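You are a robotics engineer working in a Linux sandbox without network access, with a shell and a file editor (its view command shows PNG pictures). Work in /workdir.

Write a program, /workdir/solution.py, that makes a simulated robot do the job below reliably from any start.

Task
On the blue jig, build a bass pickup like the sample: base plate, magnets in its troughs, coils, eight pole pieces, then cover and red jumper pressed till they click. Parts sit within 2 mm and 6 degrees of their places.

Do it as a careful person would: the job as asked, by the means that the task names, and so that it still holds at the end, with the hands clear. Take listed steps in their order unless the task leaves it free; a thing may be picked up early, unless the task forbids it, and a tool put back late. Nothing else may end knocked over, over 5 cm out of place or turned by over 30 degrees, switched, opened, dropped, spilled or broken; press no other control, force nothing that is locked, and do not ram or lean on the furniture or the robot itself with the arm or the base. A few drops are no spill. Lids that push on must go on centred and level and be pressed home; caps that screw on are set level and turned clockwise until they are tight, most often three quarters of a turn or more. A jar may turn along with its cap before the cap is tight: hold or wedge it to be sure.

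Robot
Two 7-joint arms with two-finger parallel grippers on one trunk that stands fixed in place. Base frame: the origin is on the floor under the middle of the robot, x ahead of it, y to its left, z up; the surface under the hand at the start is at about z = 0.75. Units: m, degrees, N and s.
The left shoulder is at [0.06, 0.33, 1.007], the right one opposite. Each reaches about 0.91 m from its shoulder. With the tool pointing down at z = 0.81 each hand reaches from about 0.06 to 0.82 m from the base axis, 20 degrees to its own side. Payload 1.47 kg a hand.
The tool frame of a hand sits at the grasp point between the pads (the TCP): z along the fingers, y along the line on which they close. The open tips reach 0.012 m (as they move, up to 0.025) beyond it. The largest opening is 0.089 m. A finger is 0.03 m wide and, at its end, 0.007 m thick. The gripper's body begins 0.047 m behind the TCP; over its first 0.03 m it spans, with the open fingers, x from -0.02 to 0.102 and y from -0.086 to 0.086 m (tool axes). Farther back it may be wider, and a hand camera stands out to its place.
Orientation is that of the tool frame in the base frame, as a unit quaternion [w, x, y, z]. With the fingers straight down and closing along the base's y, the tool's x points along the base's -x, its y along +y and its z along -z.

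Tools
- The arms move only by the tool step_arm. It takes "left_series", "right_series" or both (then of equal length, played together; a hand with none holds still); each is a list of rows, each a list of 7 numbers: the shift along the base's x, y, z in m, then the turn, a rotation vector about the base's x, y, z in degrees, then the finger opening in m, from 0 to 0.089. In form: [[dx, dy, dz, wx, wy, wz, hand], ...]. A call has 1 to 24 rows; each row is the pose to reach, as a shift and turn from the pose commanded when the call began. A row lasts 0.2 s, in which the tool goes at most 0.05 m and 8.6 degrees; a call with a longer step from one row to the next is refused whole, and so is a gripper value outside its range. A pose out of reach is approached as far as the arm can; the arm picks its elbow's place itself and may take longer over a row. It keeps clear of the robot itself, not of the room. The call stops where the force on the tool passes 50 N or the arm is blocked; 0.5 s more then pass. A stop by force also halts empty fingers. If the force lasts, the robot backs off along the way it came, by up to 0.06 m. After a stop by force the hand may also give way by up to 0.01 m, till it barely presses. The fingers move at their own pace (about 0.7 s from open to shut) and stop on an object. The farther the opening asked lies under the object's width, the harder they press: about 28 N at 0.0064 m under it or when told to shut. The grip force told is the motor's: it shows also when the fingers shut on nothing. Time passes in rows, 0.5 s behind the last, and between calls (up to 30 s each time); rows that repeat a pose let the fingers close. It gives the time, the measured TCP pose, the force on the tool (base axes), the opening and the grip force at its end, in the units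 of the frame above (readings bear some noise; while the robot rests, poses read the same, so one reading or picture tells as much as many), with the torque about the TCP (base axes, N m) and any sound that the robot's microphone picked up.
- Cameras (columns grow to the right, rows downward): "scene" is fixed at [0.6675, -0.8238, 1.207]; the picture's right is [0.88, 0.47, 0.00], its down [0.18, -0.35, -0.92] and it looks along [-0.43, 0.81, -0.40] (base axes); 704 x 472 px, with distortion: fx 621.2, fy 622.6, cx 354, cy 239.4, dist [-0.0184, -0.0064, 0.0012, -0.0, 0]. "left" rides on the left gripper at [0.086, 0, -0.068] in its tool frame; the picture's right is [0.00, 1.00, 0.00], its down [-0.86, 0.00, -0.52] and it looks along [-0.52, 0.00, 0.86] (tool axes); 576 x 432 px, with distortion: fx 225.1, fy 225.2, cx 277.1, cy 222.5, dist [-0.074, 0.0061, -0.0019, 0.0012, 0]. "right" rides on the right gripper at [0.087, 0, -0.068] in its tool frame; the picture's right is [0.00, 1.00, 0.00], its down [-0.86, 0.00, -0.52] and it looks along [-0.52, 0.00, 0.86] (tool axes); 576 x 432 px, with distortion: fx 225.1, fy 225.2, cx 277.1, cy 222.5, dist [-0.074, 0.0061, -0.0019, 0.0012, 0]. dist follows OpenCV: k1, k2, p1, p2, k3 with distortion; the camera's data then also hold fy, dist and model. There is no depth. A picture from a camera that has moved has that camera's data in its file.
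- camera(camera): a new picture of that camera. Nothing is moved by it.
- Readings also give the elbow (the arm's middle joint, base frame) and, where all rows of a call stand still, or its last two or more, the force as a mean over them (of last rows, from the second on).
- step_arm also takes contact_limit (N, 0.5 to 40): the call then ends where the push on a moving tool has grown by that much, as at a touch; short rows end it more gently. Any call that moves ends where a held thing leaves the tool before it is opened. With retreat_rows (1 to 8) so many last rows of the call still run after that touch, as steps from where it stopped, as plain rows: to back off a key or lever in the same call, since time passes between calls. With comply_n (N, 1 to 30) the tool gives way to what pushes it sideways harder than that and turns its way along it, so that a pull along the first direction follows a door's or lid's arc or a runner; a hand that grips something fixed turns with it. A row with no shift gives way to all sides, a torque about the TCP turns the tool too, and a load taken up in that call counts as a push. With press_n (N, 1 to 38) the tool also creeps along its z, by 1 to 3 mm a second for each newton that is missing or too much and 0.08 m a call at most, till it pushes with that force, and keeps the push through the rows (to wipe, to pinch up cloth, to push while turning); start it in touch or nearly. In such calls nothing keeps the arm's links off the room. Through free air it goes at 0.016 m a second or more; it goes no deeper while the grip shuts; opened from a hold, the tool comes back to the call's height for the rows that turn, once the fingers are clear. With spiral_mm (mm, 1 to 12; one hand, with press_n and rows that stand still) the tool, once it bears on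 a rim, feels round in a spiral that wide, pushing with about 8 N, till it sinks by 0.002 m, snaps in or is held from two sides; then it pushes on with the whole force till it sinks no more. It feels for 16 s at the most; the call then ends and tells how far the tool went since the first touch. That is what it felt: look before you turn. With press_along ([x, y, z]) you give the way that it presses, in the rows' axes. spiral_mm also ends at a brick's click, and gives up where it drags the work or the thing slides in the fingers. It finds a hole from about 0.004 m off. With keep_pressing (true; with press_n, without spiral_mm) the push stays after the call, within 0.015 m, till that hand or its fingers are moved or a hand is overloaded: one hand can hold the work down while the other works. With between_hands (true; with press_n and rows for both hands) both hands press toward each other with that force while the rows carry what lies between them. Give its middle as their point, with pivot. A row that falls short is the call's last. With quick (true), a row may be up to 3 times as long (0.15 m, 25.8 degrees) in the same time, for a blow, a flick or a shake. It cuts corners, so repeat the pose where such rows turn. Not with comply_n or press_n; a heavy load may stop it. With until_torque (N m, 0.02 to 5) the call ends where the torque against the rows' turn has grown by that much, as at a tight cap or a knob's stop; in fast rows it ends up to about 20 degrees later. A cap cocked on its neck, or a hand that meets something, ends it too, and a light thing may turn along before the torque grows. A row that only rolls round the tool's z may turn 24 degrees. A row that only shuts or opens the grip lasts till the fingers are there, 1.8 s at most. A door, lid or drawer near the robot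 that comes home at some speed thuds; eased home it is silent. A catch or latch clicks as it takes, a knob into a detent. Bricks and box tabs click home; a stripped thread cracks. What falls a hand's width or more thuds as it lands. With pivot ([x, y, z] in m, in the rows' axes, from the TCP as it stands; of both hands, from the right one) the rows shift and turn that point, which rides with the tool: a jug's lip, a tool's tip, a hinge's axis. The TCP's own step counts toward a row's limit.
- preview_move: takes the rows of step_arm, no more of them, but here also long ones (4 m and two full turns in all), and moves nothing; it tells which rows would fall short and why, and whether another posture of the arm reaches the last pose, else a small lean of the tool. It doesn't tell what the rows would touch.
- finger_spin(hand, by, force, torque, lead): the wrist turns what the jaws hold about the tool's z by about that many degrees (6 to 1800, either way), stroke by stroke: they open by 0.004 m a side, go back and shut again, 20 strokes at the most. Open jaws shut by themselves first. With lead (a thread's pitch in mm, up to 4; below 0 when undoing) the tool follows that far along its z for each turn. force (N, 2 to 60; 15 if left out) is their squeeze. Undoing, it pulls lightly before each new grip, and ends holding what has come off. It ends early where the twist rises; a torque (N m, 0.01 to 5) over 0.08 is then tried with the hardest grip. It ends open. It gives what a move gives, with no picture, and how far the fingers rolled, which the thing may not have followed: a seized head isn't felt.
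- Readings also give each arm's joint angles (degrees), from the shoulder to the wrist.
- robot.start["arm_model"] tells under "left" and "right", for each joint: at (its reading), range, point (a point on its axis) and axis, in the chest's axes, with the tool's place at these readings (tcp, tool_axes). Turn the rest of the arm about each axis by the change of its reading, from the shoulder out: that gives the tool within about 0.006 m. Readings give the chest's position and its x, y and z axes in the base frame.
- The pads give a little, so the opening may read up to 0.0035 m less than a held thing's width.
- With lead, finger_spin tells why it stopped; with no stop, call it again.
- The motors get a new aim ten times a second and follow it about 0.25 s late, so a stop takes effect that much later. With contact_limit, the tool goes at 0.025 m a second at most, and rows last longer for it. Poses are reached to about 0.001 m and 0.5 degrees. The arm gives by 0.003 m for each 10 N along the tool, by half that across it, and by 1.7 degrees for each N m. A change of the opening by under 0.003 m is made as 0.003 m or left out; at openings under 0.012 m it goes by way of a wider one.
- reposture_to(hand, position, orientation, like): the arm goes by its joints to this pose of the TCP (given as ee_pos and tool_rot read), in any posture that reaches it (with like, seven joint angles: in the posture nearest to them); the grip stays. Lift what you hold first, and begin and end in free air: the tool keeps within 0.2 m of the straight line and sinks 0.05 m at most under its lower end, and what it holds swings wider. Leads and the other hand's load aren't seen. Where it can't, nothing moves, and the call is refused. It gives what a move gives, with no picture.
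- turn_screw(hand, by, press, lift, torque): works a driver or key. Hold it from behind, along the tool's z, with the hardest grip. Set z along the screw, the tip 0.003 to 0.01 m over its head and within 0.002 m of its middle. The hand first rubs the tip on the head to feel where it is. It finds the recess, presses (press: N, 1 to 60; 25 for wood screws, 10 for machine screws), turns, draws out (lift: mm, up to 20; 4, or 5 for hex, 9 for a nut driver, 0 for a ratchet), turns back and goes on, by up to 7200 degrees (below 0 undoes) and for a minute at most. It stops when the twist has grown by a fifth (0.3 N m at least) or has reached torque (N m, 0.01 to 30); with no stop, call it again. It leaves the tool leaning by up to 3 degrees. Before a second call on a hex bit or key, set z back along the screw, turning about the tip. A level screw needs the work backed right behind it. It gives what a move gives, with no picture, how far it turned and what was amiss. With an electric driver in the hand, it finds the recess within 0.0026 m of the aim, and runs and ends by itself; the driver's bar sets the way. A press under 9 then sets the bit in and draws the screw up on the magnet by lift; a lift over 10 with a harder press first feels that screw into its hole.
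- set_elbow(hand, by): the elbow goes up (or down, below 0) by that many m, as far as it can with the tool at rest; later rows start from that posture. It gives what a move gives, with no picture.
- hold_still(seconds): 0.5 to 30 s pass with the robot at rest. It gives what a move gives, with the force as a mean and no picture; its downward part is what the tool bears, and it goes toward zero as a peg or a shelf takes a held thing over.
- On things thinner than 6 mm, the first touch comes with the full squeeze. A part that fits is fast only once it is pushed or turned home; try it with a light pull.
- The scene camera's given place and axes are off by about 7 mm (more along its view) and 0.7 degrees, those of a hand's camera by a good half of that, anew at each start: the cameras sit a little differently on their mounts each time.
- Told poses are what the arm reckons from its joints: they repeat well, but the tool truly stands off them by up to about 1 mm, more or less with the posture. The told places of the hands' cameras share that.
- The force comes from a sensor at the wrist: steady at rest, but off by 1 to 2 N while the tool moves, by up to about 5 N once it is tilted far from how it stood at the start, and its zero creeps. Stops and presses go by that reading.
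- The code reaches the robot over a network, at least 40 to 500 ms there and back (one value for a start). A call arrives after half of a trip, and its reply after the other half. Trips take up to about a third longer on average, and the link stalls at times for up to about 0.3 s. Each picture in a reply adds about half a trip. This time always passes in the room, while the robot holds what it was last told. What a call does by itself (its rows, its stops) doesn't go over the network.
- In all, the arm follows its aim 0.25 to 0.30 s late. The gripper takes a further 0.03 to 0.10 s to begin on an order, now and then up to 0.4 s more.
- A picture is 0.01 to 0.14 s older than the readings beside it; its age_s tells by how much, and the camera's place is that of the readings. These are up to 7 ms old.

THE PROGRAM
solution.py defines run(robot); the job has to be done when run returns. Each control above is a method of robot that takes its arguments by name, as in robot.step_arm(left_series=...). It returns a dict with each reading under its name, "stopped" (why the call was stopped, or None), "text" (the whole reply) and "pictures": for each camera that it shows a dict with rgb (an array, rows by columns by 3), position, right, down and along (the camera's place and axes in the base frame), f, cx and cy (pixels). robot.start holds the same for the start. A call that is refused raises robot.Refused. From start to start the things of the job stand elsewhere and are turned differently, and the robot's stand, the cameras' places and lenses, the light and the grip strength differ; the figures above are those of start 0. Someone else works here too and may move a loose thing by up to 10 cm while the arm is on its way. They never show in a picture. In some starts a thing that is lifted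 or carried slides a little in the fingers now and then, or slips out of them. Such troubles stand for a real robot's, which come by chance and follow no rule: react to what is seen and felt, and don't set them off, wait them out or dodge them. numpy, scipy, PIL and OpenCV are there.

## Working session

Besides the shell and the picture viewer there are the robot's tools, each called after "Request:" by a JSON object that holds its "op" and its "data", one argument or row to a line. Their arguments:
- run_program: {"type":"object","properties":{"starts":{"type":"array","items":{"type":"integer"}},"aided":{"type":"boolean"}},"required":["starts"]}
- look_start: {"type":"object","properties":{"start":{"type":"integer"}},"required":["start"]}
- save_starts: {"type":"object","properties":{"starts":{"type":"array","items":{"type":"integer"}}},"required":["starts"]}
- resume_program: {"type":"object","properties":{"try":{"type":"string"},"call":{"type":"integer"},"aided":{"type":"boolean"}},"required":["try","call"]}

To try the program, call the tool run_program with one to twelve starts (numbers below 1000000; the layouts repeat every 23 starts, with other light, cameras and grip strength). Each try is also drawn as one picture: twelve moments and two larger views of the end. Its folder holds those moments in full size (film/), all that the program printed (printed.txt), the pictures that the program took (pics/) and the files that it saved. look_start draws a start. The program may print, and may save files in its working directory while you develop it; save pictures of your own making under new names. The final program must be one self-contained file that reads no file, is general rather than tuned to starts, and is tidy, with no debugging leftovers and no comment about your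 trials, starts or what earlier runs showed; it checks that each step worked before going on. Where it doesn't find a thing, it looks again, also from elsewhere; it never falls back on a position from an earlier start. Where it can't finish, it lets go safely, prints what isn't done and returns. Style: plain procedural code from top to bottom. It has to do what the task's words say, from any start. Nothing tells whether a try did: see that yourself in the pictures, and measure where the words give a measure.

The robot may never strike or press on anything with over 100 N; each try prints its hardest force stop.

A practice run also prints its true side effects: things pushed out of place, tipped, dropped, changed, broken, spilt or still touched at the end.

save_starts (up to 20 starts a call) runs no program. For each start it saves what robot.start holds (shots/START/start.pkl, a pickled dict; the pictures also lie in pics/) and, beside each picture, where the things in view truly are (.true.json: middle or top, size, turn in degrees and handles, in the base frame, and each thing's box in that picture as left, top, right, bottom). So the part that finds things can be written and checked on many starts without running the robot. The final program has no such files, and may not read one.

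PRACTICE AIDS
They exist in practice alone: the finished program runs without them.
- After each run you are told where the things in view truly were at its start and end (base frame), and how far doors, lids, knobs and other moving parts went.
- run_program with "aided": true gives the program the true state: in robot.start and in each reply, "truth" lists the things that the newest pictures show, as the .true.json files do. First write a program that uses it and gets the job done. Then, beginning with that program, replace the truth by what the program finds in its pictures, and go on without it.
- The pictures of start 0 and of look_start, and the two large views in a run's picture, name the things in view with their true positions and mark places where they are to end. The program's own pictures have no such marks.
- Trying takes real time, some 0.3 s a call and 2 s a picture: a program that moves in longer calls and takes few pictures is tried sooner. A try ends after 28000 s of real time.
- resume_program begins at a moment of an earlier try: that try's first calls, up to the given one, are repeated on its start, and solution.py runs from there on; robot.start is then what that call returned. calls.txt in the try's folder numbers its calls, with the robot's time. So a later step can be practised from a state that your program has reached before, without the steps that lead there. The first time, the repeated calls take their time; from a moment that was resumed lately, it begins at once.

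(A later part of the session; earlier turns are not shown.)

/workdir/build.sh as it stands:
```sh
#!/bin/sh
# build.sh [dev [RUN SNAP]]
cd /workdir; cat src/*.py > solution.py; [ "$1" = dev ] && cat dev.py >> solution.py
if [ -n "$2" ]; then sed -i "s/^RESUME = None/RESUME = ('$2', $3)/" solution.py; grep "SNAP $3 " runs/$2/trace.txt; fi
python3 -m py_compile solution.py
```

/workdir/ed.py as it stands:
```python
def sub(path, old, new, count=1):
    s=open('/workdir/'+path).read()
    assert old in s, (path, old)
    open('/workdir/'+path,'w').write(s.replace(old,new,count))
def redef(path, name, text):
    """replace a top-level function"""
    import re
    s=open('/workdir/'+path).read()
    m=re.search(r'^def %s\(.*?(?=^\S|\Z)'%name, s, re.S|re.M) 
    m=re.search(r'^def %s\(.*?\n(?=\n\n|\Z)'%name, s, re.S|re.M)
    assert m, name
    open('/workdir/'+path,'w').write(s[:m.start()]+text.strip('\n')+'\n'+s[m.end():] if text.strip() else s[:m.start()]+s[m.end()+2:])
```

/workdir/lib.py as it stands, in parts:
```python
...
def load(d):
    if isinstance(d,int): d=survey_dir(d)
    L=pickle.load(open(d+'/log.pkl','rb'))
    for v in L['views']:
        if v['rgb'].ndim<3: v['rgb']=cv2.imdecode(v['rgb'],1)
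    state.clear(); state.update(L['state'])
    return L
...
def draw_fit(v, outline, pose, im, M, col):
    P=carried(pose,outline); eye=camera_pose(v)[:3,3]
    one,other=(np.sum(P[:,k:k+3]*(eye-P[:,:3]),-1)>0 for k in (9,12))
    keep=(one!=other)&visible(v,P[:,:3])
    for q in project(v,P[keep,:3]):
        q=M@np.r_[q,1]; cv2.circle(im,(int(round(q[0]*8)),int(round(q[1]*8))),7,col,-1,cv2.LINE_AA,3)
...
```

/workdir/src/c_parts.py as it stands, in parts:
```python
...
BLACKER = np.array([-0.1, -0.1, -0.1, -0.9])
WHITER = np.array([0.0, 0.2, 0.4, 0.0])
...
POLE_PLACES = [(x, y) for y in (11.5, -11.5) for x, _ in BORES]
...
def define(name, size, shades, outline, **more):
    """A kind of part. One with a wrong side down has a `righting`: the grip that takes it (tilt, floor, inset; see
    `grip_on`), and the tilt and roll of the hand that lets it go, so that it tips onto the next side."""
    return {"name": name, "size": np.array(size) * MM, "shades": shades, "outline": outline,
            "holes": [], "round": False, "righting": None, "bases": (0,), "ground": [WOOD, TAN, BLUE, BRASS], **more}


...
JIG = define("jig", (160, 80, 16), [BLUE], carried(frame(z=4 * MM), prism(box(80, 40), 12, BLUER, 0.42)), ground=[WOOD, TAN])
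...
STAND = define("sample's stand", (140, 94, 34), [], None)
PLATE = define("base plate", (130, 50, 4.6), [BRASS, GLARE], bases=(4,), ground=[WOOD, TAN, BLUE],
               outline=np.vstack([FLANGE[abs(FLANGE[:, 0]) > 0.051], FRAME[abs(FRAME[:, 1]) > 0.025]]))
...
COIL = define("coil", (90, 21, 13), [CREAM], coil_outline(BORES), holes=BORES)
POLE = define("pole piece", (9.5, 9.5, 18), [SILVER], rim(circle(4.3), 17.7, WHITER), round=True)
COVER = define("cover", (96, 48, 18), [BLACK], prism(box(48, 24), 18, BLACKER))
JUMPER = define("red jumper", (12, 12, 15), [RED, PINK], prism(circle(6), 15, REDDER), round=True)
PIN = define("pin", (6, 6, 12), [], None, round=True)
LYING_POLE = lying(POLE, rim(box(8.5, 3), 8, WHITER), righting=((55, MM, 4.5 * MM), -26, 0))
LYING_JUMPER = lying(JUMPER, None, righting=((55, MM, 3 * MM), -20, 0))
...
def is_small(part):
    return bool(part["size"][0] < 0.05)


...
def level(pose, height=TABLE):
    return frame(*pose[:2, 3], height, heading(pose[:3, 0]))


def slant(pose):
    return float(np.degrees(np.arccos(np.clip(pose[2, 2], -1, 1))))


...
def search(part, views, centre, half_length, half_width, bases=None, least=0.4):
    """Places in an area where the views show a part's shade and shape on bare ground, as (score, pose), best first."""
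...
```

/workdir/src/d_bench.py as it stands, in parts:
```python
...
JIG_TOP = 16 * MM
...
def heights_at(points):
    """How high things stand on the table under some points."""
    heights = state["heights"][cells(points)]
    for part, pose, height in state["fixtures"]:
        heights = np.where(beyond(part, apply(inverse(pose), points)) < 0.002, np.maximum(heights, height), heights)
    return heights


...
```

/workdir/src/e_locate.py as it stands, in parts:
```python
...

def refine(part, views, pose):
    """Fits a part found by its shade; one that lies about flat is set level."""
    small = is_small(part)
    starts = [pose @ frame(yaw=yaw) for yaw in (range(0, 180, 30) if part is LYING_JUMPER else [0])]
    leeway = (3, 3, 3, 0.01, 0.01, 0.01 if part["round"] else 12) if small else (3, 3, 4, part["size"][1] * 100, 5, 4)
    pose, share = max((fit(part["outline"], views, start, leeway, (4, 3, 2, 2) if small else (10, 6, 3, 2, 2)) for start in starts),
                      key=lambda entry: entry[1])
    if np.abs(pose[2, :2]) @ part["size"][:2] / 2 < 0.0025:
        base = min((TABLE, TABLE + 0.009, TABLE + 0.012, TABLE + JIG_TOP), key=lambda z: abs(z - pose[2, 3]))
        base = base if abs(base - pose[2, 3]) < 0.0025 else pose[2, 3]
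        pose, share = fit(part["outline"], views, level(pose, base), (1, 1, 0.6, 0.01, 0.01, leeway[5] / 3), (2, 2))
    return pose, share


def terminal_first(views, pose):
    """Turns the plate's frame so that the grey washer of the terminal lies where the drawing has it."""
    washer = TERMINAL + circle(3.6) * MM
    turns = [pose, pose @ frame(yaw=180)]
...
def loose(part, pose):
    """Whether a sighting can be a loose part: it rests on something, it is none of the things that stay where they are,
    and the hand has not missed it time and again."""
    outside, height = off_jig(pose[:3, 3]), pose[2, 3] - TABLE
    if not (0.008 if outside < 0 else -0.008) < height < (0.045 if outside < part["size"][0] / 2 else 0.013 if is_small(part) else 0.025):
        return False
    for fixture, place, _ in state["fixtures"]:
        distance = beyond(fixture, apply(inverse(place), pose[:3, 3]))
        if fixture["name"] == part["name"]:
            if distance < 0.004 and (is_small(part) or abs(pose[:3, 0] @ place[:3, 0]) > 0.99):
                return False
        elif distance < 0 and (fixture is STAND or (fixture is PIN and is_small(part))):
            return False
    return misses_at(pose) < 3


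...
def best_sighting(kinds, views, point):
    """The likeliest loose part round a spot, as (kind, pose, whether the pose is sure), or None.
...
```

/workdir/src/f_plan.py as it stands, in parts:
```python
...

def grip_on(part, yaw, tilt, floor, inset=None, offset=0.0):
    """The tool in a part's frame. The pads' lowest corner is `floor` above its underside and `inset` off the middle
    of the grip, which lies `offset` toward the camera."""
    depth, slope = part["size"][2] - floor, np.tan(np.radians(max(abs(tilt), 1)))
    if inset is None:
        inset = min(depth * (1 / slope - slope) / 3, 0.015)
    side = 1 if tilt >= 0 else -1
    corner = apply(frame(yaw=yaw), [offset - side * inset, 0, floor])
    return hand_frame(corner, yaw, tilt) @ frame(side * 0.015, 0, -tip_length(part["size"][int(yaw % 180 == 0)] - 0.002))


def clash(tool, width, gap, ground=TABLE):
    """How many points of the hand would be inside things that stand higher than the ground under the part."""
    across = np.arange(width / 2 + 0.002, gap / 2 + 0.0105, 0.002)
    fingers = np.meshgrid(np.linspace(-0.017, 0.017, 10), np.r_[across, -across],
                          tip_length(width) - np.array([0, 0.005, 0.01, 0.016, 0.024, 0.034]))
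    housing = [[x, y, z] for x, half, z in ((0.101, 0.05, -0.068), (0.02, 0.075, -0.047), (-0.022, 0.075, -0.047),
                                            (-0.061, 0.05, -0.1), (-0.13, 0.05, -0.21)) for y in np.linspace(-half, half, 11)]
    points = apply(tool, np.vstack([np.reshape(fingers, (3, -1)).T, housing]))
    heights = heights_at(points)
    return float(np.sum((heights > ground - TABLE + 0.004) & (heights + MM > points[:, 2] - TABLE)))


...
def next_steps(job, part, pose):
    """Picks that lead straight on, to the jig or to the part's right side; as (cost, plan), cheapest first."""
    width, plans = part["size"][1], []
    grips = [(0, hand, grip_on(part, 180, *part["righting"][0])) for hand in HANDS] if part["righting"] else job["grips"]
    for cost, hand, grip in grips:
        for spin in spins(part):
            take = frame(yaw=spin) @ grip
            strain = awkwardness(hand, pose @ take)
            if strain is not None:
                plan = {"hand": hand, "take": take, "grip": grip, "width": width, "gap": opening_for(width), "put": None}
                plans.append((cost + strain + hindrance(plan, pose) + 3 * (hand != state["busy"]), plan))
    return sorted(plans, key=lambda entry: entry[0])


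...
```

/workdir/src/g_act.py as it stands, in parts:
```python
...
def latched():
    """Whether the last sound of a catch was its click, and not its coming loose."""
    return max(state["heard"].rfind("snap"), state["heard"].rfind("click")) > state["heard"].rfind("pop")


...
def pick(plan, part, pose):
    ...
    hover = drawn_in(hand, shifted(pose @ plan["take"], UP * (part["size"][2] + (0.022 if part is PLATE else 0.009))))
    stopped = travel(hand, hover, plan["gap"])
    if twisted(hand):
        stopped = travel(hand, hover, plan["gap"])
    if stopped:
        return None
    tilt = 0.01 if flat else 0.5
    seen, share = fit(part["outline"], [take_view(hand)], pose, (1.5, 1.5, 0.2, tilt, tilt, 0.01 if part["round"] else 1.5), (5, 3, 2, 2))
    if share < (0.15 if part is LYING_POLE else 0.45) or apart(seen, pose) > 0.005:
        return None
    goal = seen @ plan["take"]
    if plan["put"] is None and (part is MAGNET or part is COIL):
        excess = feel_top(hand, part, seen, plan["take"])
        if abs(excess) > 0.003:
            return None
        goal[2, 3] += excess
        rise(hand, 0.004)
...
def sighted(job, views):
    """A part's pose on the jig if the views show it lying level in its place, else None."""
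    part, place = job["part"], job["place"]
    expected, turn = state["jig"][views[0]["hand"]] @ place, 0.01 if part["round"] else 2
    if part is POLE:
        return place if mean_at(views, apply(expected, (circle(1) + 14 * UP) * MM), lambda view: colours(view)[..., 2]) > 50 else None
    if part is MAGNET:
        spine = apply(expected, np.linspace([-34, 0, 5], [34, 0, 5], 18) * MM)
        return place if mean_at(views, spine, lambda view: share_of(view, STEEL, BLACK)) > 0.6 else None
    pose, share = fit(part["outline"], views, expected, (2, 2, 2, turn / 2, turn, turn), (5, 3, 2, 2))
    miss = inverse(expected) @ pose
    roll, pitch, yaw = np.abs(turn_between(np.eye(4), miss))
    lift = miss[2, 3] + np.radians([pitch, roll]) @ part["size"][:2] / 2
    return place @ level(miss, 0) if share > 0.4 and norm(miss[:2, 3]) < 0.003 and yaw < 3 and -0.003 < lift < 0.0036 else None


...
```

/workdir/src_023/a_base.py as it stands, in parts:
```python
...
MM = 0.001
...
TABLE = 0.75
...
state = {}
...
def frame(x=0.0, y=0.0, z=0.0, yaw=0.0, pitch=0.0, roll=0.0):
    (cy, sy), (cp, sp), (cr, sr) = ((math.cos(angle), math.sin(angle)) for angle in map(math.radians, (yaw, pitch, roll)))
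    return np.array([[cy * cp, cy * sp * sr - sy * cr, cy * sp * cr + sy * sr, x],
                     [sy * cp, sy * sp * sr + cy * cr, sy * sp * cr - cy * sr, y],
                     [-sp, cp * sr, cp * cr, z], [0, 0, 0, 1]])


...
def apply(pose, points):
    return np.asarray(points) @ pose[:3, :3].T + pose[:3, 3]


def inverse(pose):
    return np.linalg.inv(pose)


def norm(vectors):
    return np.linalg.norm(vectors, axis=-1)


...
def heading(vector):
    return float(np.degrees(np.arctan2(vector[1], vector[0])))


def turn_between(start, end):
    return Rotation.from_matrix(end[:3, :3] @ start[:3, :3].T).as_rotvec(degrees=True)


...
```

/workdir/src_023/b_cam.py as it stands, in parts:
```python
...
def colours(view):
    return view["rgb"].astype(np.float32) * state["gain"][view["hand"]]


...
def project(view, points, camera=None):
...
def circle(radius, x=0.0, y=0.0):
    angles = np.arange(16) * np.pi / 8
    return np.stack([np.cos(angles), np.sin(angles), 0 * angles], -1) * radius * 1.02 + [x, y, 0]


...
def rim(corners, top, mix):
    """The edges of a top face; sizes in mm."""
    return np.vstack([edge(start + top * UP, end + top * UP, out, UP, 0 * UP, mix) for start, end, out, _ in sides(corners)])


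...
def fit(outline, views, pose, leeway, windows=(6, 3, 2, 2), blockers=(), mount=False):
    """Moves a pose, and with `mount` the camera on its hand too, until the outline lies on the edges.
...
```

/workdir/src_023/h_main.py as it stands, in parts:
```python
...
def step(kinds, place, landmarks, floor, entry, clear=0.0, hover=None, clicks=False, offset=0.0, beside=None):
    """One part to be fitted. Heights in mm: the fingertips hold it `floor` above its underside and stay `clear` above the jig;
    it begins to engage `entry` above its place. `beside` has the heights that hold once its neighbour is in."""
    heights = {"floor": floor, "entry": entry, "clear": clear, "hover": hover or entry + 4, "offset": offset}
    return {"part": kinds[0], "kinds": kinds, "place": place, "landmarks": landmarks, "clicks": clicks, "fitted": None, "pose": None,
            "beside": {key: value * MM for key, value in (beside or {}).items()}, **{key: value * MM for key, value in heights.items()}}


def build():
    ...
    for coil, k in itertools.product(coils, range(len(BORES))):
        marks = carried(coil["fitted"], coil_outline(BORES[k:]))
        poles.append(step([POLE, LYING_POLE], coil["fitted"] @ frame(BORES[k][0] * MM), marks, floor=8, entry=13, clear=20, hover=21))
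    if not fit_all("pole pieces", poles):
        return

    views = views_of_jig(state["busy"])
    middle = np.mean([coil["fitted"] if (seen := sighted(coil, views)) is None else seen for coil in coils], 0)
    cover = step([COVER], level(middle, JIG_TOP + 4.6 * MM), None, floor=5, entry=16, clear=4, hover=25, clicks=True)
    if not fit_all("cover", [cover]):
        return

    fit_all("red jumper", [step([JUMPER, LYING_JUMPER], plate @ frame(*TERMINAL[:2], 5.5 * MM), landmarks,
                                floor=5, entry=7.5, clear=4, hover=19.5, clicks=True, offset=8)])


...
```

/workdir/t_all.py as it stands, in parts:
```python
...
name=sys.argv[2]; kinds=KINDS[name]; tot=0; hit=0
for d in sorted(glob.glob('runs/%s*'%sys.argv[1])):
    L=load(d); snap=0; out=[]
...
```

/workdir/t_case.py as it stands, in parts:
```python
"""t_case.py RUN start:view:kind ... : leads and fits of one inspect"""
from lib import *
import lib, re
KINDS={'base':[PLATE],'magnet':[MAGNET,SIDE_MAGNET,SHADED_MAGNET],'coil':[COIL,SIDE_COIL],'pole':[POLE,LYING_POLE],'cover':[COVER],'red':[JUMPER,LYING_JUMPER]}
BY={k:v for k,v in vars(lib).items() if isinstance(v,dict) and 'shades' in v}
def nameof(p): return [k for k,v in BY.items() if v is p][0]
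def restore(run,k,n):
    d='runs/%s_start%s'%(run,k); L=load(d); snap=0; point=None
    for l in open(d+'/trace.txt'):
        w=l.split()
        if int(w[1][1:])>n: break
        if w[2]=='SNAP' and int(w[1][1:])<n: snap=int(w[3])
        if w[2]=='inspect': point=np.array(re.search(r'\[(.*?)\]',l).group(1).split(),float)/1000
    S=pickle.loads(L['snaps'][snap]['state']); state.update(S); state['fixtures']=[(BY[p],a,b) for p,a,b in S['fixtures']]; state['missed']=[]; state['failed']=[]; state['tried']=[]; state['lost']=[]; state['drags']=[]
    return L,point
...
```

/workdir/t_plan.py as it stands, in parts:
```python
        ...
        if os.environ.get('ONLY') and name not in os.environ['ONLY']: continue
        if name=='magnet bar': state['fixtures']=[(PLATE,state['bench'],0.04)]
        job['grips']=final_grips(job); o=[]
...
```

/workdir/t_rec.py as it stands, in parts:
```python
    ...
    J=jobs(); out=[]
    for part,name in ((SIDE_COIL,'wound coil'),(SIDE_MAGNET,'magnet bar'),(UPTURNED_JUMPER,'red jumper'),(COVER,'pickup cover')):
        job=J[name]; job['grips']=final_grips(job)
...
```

View /workdir/v/a.png

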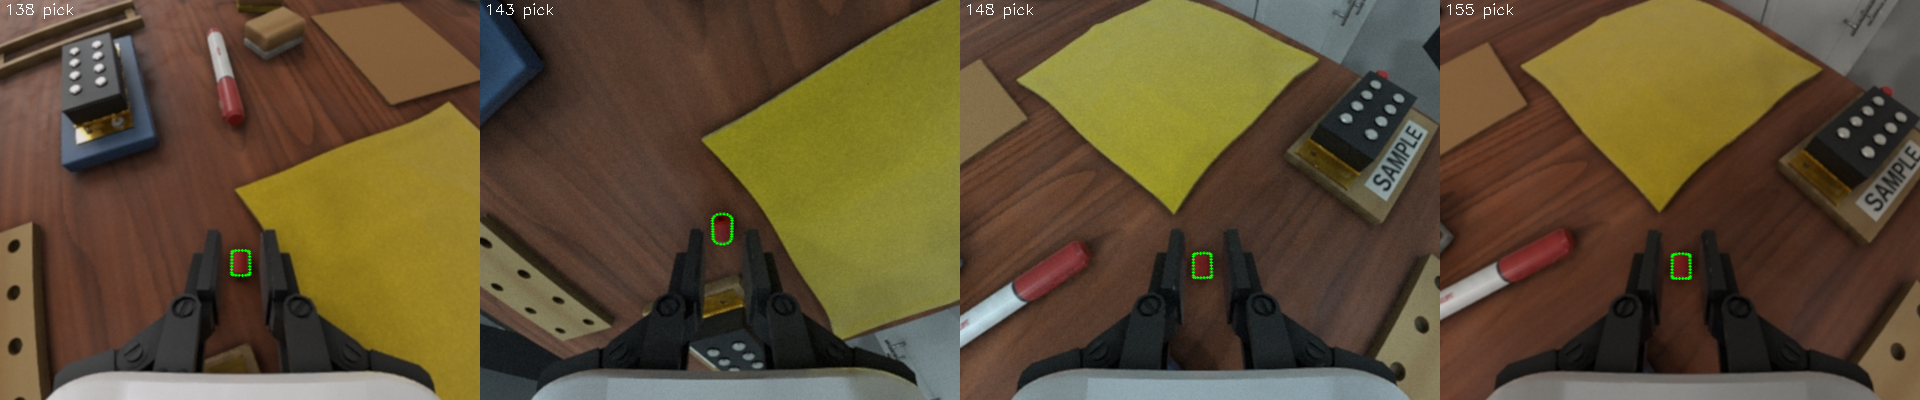

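```bash
cd /workdir && cat > /tmp/e4.py <<'EOF'
import sys; sys.path.insert(0,'/workdir')
from ed import *
sub('src/f_plan.py','''    housing = [[x, y, z] for x, half, z in ((0.101, 0.05, -0.068), (0.02, 0.075, -0.047), (-0.022, 0.075, -0.047),
                                            (-0.061, 0.05, -0.1), (-0.13, 0.05, -0.21)) for y in np.linspace(-half, half, 11)]
    points = apply(tool, np.vstack([np.reshape(fingers, (3, -1)).T, housing]))''','''    points = apply(tool, np.vstack([np.reshape(fingers, (3, -1)).T, HOUSING]))''')
sub('src/f_plan.py','''
def grip_on(''','''
HOUSING_CORNERS = (0.101, 0.05, -0.068), (0.02, 0.075, -0.047), (-0.027, 0.075, -0.045), (-0.066, 0.055, -0.097), (-0.135, 0.05, -0.207)
HOUSING = np.array([[x, y, z] for start, end in zip(HOUSING_CORNERS, HOUSING_CORNERS[1:])
                    for x, half, z in np.linspace(start, end, 6) for y in np.linspace(-half, half, 11)])


def grip_on(''')
redef('src/e_locate.py','refine','''
def refine(part, views, pose):
    """Fits a part found by its shade; one that lies about flat is set level."""
    turn = 0.01 if part["round"] else 12 if is_small(part) else 4
    if is_small(part):
        fits = [fit(part["outline"], views, pose @ frame(yaw=yaw), (3, 3, 3, 0.01, 0.01, turn), (4, 3, 2, 2))
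                for yaw in (range(0, 180, 30) if part is LYING_JUMPER else [0])]
    else:
        fits = [fit(part["outline"], views, pose, (3, 3, 4, part["size"][1] * 100, 5, turn), (10, 6, 3, 2, 2)),
                fit(part["outline"], views, level(pose), (5, 5, 0.3, 0.01, 0.01, turn), (14, 10, 6, 3, 2, 2))]
    pose, share = max(fits, key=lambda entry: entry[1])
    if np.abs(pose[2, :2]) @ part["size"][:2] / 2 < 0.0025:
        base = min((TABLE, TABLE + 0.009, TABLE + 0.012, TABLE + JIG_TOP), key=lambda z: abs(z - pose[2, 3]))
        base = base if abs(base - pose[2, 3]) < 0.0025 else pose[2, 3]
        pose, share = fit(part["outline"], views, level(pose, base), (1, 1, 0.6, 0.01, 0.01, turn / 3), (2, 2))
    return pose, share
''')
sub('src/g_act.py','''(0.15 if part is LYING_POLE else 0.45)''','''(0.15 if part is LYING_POLE else 0.35)''')
EOF
python3 /tmp/e4.py; cat > t_ref.py <<'EOF'
"""t_ref.py RUNGLOB kind: best_sighting on the logged inspects; error against the truth, score and share"""
from t_case import *
import lib
NAME={'base':'base plate','magnet':'magnet bar','coil':'wound coil','pole':'pole piece','cover':'pickup cover','red':'red jumper'}
_c=lib.credibility; REC=[]
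def cred(part,views,pose,score,share):
    r=_c(part,views,pose,score,share); REC.append((pose,score,share)); return r
lib.credibility=cred
rows={n:[] for n in sys.argv[2:]}
for d in sorted(glob.glob('runs/%s*'%sys.argv[1])):
    L=load(d); snap=0
    for l in open(d+'/trace.txt'):
        w=l.split()
        if w[2]=='SNAP': snap=int(w[3])
        if w[2]!='inspect' or w[3] not in rows: continue
        name=w[3]; kinds=KINDS[name]; last=int(w[1][1:])
        while L['views'][last]['tag']!='look_at': last-=1
        views=L['views'][last-1:last+1]
        S=pickle.loads(L['snaps'][snap]['state']); state.update(S); old=state['bench']; state['bench']=level((S['jig']['left']+S['jig']['right'])/2)
        state['fixtures']=[(BY[p],a if p=='STAND' else state['bench']@inverse(old)@a,b) for p,a,b in S['fixtures']]; state['missed']=[]
        point=np.array(re.search(r'\[(.*?)\]',l).group(1).split(),float)/1000
        state['lost']=[]; REC.clear(); groups=[views]+[[v] for v in views]*is_small(kinds[0])
        r=next(filter(None,(best_sighting(kinds,gr,point) for gr in groups)),None)
        T=[t for n in (last-1,last) for t in L['truth'][n] if t['name']==NAME[name] and loose(kinds[0],frame(*t['centre'],t['yaw']))]
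        tag='%s/v%d'%(d[5:].replace('_start','/'),last)
        if r is None:
            near=[t for t in T if norm(np.subtract(t['centre'],point)[:2])<0.04+kinds[0]['size'][0]/2]
            if near: print(name,tag,'MISS tilt',near[0]['tilt'],[(round(a,2),round(b,2)) for _,a,b in REC[:3]])
            continue
        c=apply(r[1],[0,0,r[0]['size'][2]/2]); t=min(T,key=lambda t:norm(np.subtract(t['centre'],c)),default=None)
        e=99 if t is None else norm(np.subtract(t['centre'],c)[:2])*1000
        sc,sh=[(a,b) for p,a,b in REC if p is r[1]][0]
        dt=0 if t is None or r[0]['righting'] else abs(slant(r[1])-min(t['tilt'],180-t['tilt']))
        rows[name].append((e,sc,sh,dt))
        if (e>3.5 or dt>3.5 or sh<0.55 or sc+sh<1.25) and r[0] is not LYING_POLE: print(name,tag,nameof(r[0]),'e %.1f score %.2f share %.2f slant %.0f true %s'%(e,sc,sh,slant(r[1]),t and t['tilt']),flush=True)
for n,R in rows.items():
    R=np.array(R); print(n,len(R),'err p50/p95 %.1f %.1f score p5 %.2f share p5 %.2f'%(*np.percentile(R[:,0],[50,95]),*np.percentile(R[:,1:3],5,axis=0)))
EOF
(python3 t_ref.py 024 base magnet coil cover red > /tmp/a.txt 2>&1 & python3 t_ref.py 020 base magnet coil cover red > /tmp/b.txt 2>&1; wait); cat /tmp/a.txt /tmp/b.txt | cut -c1-160
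```

```text
cover 024/55/v161 MISS tilt 0 [(0.79, 0.36)]
cover 024/55/v181 MISS tilt 0 [(0.79, 0.39)]
cover 024/55/v207 MISS tilt 0 [(0.77, 0.39)]
base 24 err p50/p95 1.0 2.1 score p5 0.78 share p5 0.91
magnet 28 err p50/p95 1.1 1.9 score p5 0.82 share p5 0.88
coil 43 err p50/p95 1.2 1.9 score p5 0.70 share p5 0.86
cover 11 err p50/p95 1.2 1.7 score p5 0.76 share p5 0.62
red 31 err p50/p95 1.5 2.4 score p5 0.84 share p5 0.64
base 31 err p50/p95 1.1 2.2 score p5 0.75 share p5 0.88
magnet 46 err p50/p95 0.9 1.7 score p5 0.66 share p5 0.73
coil 49 err p50/p95 0.9 1.7 score p5 0.72 share p5 0.80
cover 11 err p50/p95 1.4 2.3 score p5 0.71 share p5 0.65
red 24 err p50/p95 1.4 2.2 score p5 0.82 share p5 0.65
```

```bash
cd /workdir && cat > /tmp/t1.py <<'EOF'
import sys; sys.path.insert(0,'/workdir')
from t_case import *
L,point=restore('024','55',161); views=L['views'][160:162]
true=frame(0.639,-0.126,0.75,86); lead=frame(0.646,-0.126,0.75,90)
ims=[]
for nm,st,lee,w in (('true',true,(2,2,.3,.01,.01,2),(3,2,2)),('lead',lead,(5,5,.3,.01,.01,4),(14,10,6,3,2,2))):
    p,s=fit(COVER['outline'],views,st,lee,w); print(nm,np.round(p[:3,3]*1000,1),round(heading(p[:3,0]),1),round(s,2))
    for v in views:
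        c=project(v,np.array([[0.639,-0.126,0.759]]))[0]; M=np.array([[2,0,240-2*c[0]],[0,2,180-2*c[1]]])
        rgb=colours(v); im=np.dstack([rgb,np.abs(rgb[...,0]-rgb[...,2])])@BLACKER
        im=cv2.warpAffine(np.clip(np.dstack([im*3+255]*3),0,255).astype(np.uint8),M,(480,360)); draw_fit(v,COVER['outline'],p,im,M,(0,255,0)); ims.append(im)
cv2.imwrite('v/a.png',np.hstack(ims))
EOF
python3 /tmp/t1.py
```

```text
true [ 640.9 -127.3  750. ] 86.5 0.34
lead [ 640.9 -127.3  750. ] 86.6 0.34
```

View /workdir/v/a.png

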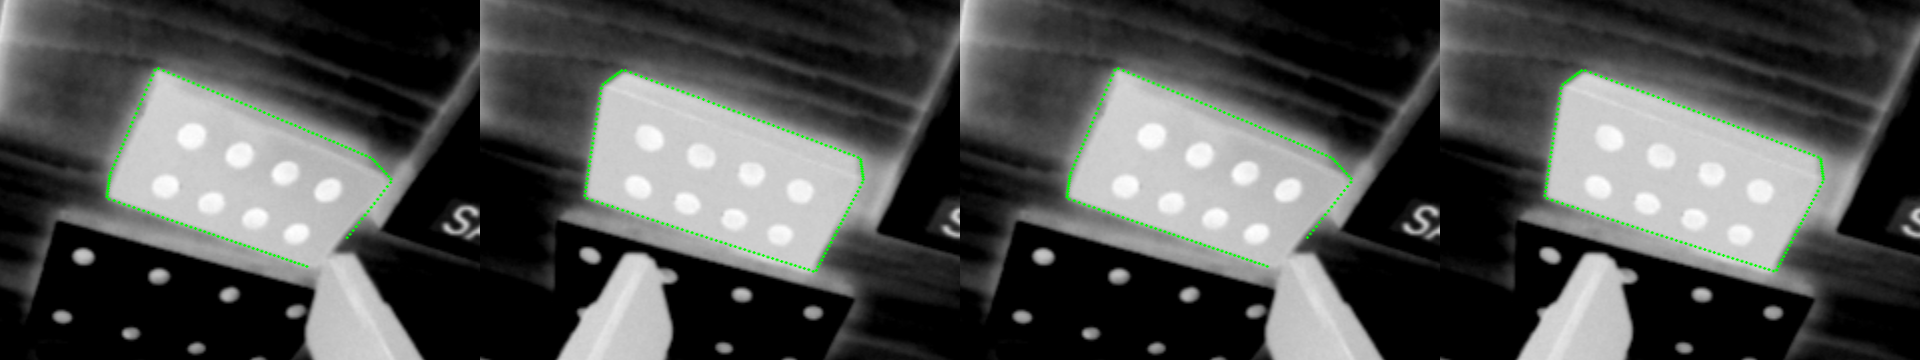

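```bash
cd /workdir && cat > /tmp/t1.py <<'EOF'
import sys; sys.path.insert(0,'/workdir')
from t_case import *
L,point=restore('024','55',161); views=L['views'][160:162]
print([v['hand'] for v in views],{h:(np.round(m[:3,3]*1000,1),np.round(turn_between(np.eye(4),m),2)) for h,m in state['mount'].items()}, {h:np.round(m[:3,3]*1000,1) for h,m in state['jig'].items()})
true=frame(0.639,-0.126,0.75,86)
DARK=np.array([1,1,1,0])/3.
holes=np.vstack([rim(circle(5.1,*b),18,-DARK) for b in POLE_PLACES])
for nm,O in (('holes',holes),('prism',COVER['outline']),('both',np.vstack([holes,COVER['outline']]))):
  for vs in (views,views[:1],views[1:]):
    p,s=fit(O,vs,true,(3,3,4 if len(vs)>1 else .01,.01,.01,2),(5,3,2,2)); print(nm,len(vs),np.round(p[:3,3]*1000,1),round(heading(p[:3,0]),1),round(s,2))
EOF
python3 /tmp/t1.py
```

```text
['right', 'right'] {'left': (array([-1.4, -1.9, -3.5]), array([0.02, 0.02, 0.08])), 'right': (array([-0.7,  5.8, -8.8]), array([0.49, 0.01, 0.07]))} {'left': array([664.1,  54.9, 750.2]), 'right': array([666.4,  54.3, 749.8])}
holes 2 [ 640.1 -126.7  749. ] 86.3 0.97
holes 1 [ 640.7 -126.4  750. ] 86.2 0.96
holes 1 [ 640.5 -126.7  750. ] 86.3 0.99
prism 2 [ 640.3 -126.8  748.8] 86.6 0.4
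prism 1 [ 640.9 -127.2  750. ] 86.4 0.28
prism 1 [ 640.9 -127.3  750. ] 86.6 0.41
both 2 [ 640.1 -126.8  748.8] 86.3 0.66
both 1 [ 640.9 -126.4  750. ] 86.2 0.59
both 1 [ 640.7 -127.   750. ] 86.4 0.67
```

```bash
cd /workdir && python3 - <<'EOF'
from ed import *
sub('src/c_parts.py','''JUMPER = define("red jumper"''','''EMPTY_COVER = {**COVER, "outline": np.vstack([COVER["outline"], *(rim(circle(5.1, *place), 18, -WHITER) for place in POLE_PLACES)])}
JUMPER = define("red jumper"''')
sub('src/h_main.py','step([COVER], level','step([COVER, EMPTY_COVER], level')
sub('t_case.py',"'cover':[COVER]","'cover':[COVER,EMPTY_COVER]")
EOF
(python3 t_ref.py 024 cover > /tmp/a.txt 2>&1 & python3 t_ref.py 020 cover > /tmp/b.txt 2>&1; wait); cat /tmp/a.txt /tmp/b.txt | cut -c1-160
cat > t_marg.py <<'EOF'
import glob,re,sys,collections,numpy as np
R=collections.defaultdict(list)
for f in sum([glob.glob('runs/%s_*/trace.txt'%r) for r in sys.argv[1:]],[]):
    lines=open(f).read().splitlines(); last=None; job=''
    for i,l in enumerate(lines):
        w=l.split()
        if w[2]=='inspect' and w[-1]!='None': job=[x for x in w if x.isupper()][0]
        if w[2]=='fit':
            key=w[3]+' '+w[4]+(' '+job if w[3] in('pick','line_up') else '')
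            if w[3]=='sighted':
                n=lines[i+1].split()
                if n[-1]!='True': continue
                key='sighted '+n[3]
            if w[3]=='sight_jig': key='sight_jig '+('jig' if int(w[4])>400 else 'marks '+job)
            if float(w[-1])>0.02: R[key].append(float(w[-1]))
for k,v in sorted(R.items()): print('%-34s n %4d min %.2f p5 %.2f p50 %.2f'%(k,len(v),min(v),*np.percentile(v,[5,50])))
EOF
python3 t_marg.py 023 024
```

```text
cover 14 err p50/p95 1.3 1.8 score p5 0.76 share p5 0.66
cover 11 err p50/p95 1.3 2.3 score p5 0.71 share p5 0.80
calibrate 504                      n   48 min 0.79 p5 0.96 p50 0.98
closed_end_first 144               n   61 min 0.43 p5 0.50 p50 0.63
line_up 144 JUMPER                 n   35 min 0.08 p5 0.10 p50 0.36
line_up 16 POLE                    n  461 min 0.08 p5 0.08 p50 0.50
line_up 174 COIL                   n   92 min 0.58 p5 0.83 p50 0.95
line_up 174 PLATE                  n   48 min 0.76 p5 0.76 p50 0.94
line_up 180 MAGNET                 n  193 min 0.26 p5 0.43 p50 0.71
line_up 324 COVER                  n  123 min 0.31 p5 0.54 p50 0.78
pick 144 JUMPER                    n   18 min 0.53 p5 0.56 p50 0.81
pick 144 LYING_JUMPER              n   33 min 0.43 p5 0.43 p50 0.57
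pick 16 POLE                       n  221 min 0.25 p5 0.56 p50 0.81
pick 174 COIL                      n  101 min 0.80 p5 0.92 p50 1.00
pick 174 PLATE                     n   50 min 0.04 p5 0.78 p50 0.98
pick 180 MAGNET                    n   78 min 0.21 p5 0.68 p50 0.97
pick 180 SIDE_MAGNET               n    5 min 0.03 p5 0.12 p50 0.99
pick 186 SIDE_COIL                 n    1 min 0.98 p5 0.98 p50 0.98
pick 22 LYING_POLE                 n   29 min 0.50 p5 0.50 p50 0.59
pick 324 COVER                     n   36 min 0.58 p5 0.60 p50 0.78
sight_jig jig                      n 1273 min 0.48 p5 0.84 p50 0.99
sight_jig marks COIL               n   58 min 0.46 p5 0.49 p50 0.78
sight_jig marks JUMPER             n   22 min 0.09 p5 0.13 p50 0.53
sight_jig marks MAGNET             n  110 min 0.81 p5 0.85 p50 0.98
sight_jig marks POLE               n  252 min 0.30 p5 0.58 p50 0.89
sighted base                       n   23 min 0.89 p5 0.92 p50 0.99
sighted coil                       n  127 min 0.68 p5 0.75 p50 0.96
sighted cover                      n   19 min 0.49 p5 0.53 p50 0.77
sighted red                        n   17 min 0.43 p5 0.44 p50 0.60
```

```bash
cd /workdir && python3 - <<'EOF'
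from ed import *
sub('src/g_act.py','''    return place @ level(miss, 0) if share > 0.4 and norm(miss[:2, 3]) < 0.003 and yaw < 3 and -0.003 < lift < 0.0036 else None''',
'''    if share < (0.25 if latched() else 0.4) or norm(miss[:2, 3]) > 0.003 or yaw > 3 or not -0.003 < lift < 0.0036:
        return None
    return place @ level(miss, 0)''')
sub('t_plan.py',"state['fixtures']=[(PLATE,state['bench'],0.04)]","state['fixtures']=[(JIG,state['bench'],JIG_TOP),(COVER,state['bench'],0.041),(STAND,frame(*S['centre'],S['yaw']),0.035)]")
EOF
(python3 t_plan.py 0 1 2 3 4 5 6 7 8 9 10 11 > /tmp/a.txt 2>&1 & python3 t_plan.py 12 13 14 15 16 17 18 19 20 21 22 > /tmp/b.txt 2>&1; wait); cat /tmp/a.txt /tmp/b.txt | cut -c1-200
```

```text
0 L | L Lc6 | L L | L R L R L L L L | L | Lr55>L 4s
1 Lf41c6>L | L L | Lf41c4>L L | Rf10>R8 R L L L R L L | L | Lr55>L 6s
2 L | L L | L Lf20>L | L L L L L L L L | Lc21 | Lf>Lr55>L 4s
3 Lf27c20>L8 | Lf>R Lf>R | R Lf20c12>R | R8 R Rc6 R R R R Rc18 | R | Rr55>R 9s
4 Lf20P>L8 | L L | Lf54>L Lf20c4>L | L L L L L L Lfc12>L L | L | Rr55c31>L 7s
5 L8c13 | L Lc4 | Lf48s48>L Lf41c63>L | Lr55>L L Lc30 L L L L L | L | Lf>Lr55>L 10s
6 Lf10>L-12 | L-17 L-17 | Lf>L17 L17 | L12 Rf>L12 L12 Rf>L12 Rf>L12 L12 Rf>L12 L12 | R12 | Lf>Lr55>R8 8s
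7 Lf27P>L | L L | Lf27>L L | R L L L L L L L | L | Lr55>L 5s
8 Lf27>R | R8 R8 | Lf27>R Lf>R | R R R R R R R R | R | Rr55>R 6s
9 L | L Lc18 | Lc12 L | L L8 Lc13 L L L Lf>L Lf20>L | R8 | Lr55>L 7s
10 Lf10P>L | L L | Lc13 Lf48s-36>L | L L L L L R L L | L | Lr55>L 6s
11 L | L L | L L | L L Rf>L L L L L Rf>L | R8 | Lr55>L 6s
12 L | L8 L | Lf54>L Lf48s24>L | L8 L8 L-8c14 L8 L8 L8 L8 L8 | L | Lf34>Lr55c7>R8 6s
13 Lf41>R | Lf10>R Lf>R | Lf>R Lf10>R8 | Lf41>R8 R8 R8 R8 R8 R8 R8c23 R8 | R | Lf>Lr55>R 9s
14 Lf27>L | Lc6 Lc6 | Lf54s-36>L L | L L L L L L L L | L | Lfc4>Lr55>L 7s
15 Lf27P>L | L L | Lf54c87>L L | L R L Lc24 L L L Lc15 | L | Rr55c21>R 5s
16 L | L L | Lf41>L Lf48c29>L | Rf>R L Rr55c5>L L L L R L | L | Lf>Lr55>L 8s
17 Lf34P>R | Lf>R Lf>R | Lf-10>R Lf48s-36>R | R R R Rc6 R R R Rc6 | R | Lr55>R 9s
18 Lf>R8 | R R | Lf>R R | Rf20>R8 R R Rc6 R R Rc24 R | R | Rf>Rr55>R 10s
19 L | L L | Lf41>L L | L L L L L R R L | L | Lf>Lr55>L 6s
20 Lf>R | R R | Lf>R Lf>R | Rfc7>R R R R R R R R | R | Lf10>Lr55>R 11s
21 Lf20>R | Rc18 R | Lf10>R Lf>R8 | Lf27>R8 R8 Rf20>R8 R8 R-8 R8 R8 R8 | R | Lr55>R 16s
22 Lf41P>L | L L | Lf48s-12>L L8 | L L R L R L R8 Lc11 | L | Lr55c7>L 5s
```

```bash
cd /workdir && python3 - <<'EOF'
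from ed import *
sub('src/f_plan.py','''    points = apply(tool, np.vstack([np.reshape(fingers, (3, -1)).T, HOUSING]))
    heights = heights_at(points)
    return float(np.sum((heights > ground - TABLE + 0.004) & (heights + MM > points[:, 2] - TABLE)))''','''    points = apply(tool, np.vstack([HOUSING, np.reshape(fingers, (3, -1)).T]))
    heights = heights_at(points)
    inside = (heights > ground - TABLE + 0.004) & (heights + MM > points[:, 2] - TABLE)
    return float(inside.sum() + 2 * inside[:len(HOUSING)].sum())''')
sub('src/f_plan.py','''stand higher than the ground under the part."""''','''stand higher than the ground under the part.
    Those of its housing count threefold."""''')
EOF
ONLY="red jumper,pole piece" python3 t_plan.py 4 5 12 15 16 22 | cut -c1-200; ./build.sh dev
```

```text
4 L L L L L L Lfc12>L L | Rr55c21>L 3s
5 Lr55>L L Lc30 L L L L L | Lf>Rr55>L 3s
12 L8 L8 L-8c14 L8 L8 L8 L8 L8 | Lf34>Lr55>R8 2s
15 L R L Lc24 L L L Lc15 | Rr55c21>R 2s
16 Rf>R L Rr55c5>L L L L R L | Lf>Lr55>L 4s
22 L L R L R L R8 Lc11 | Lr55c7>L 2s
```

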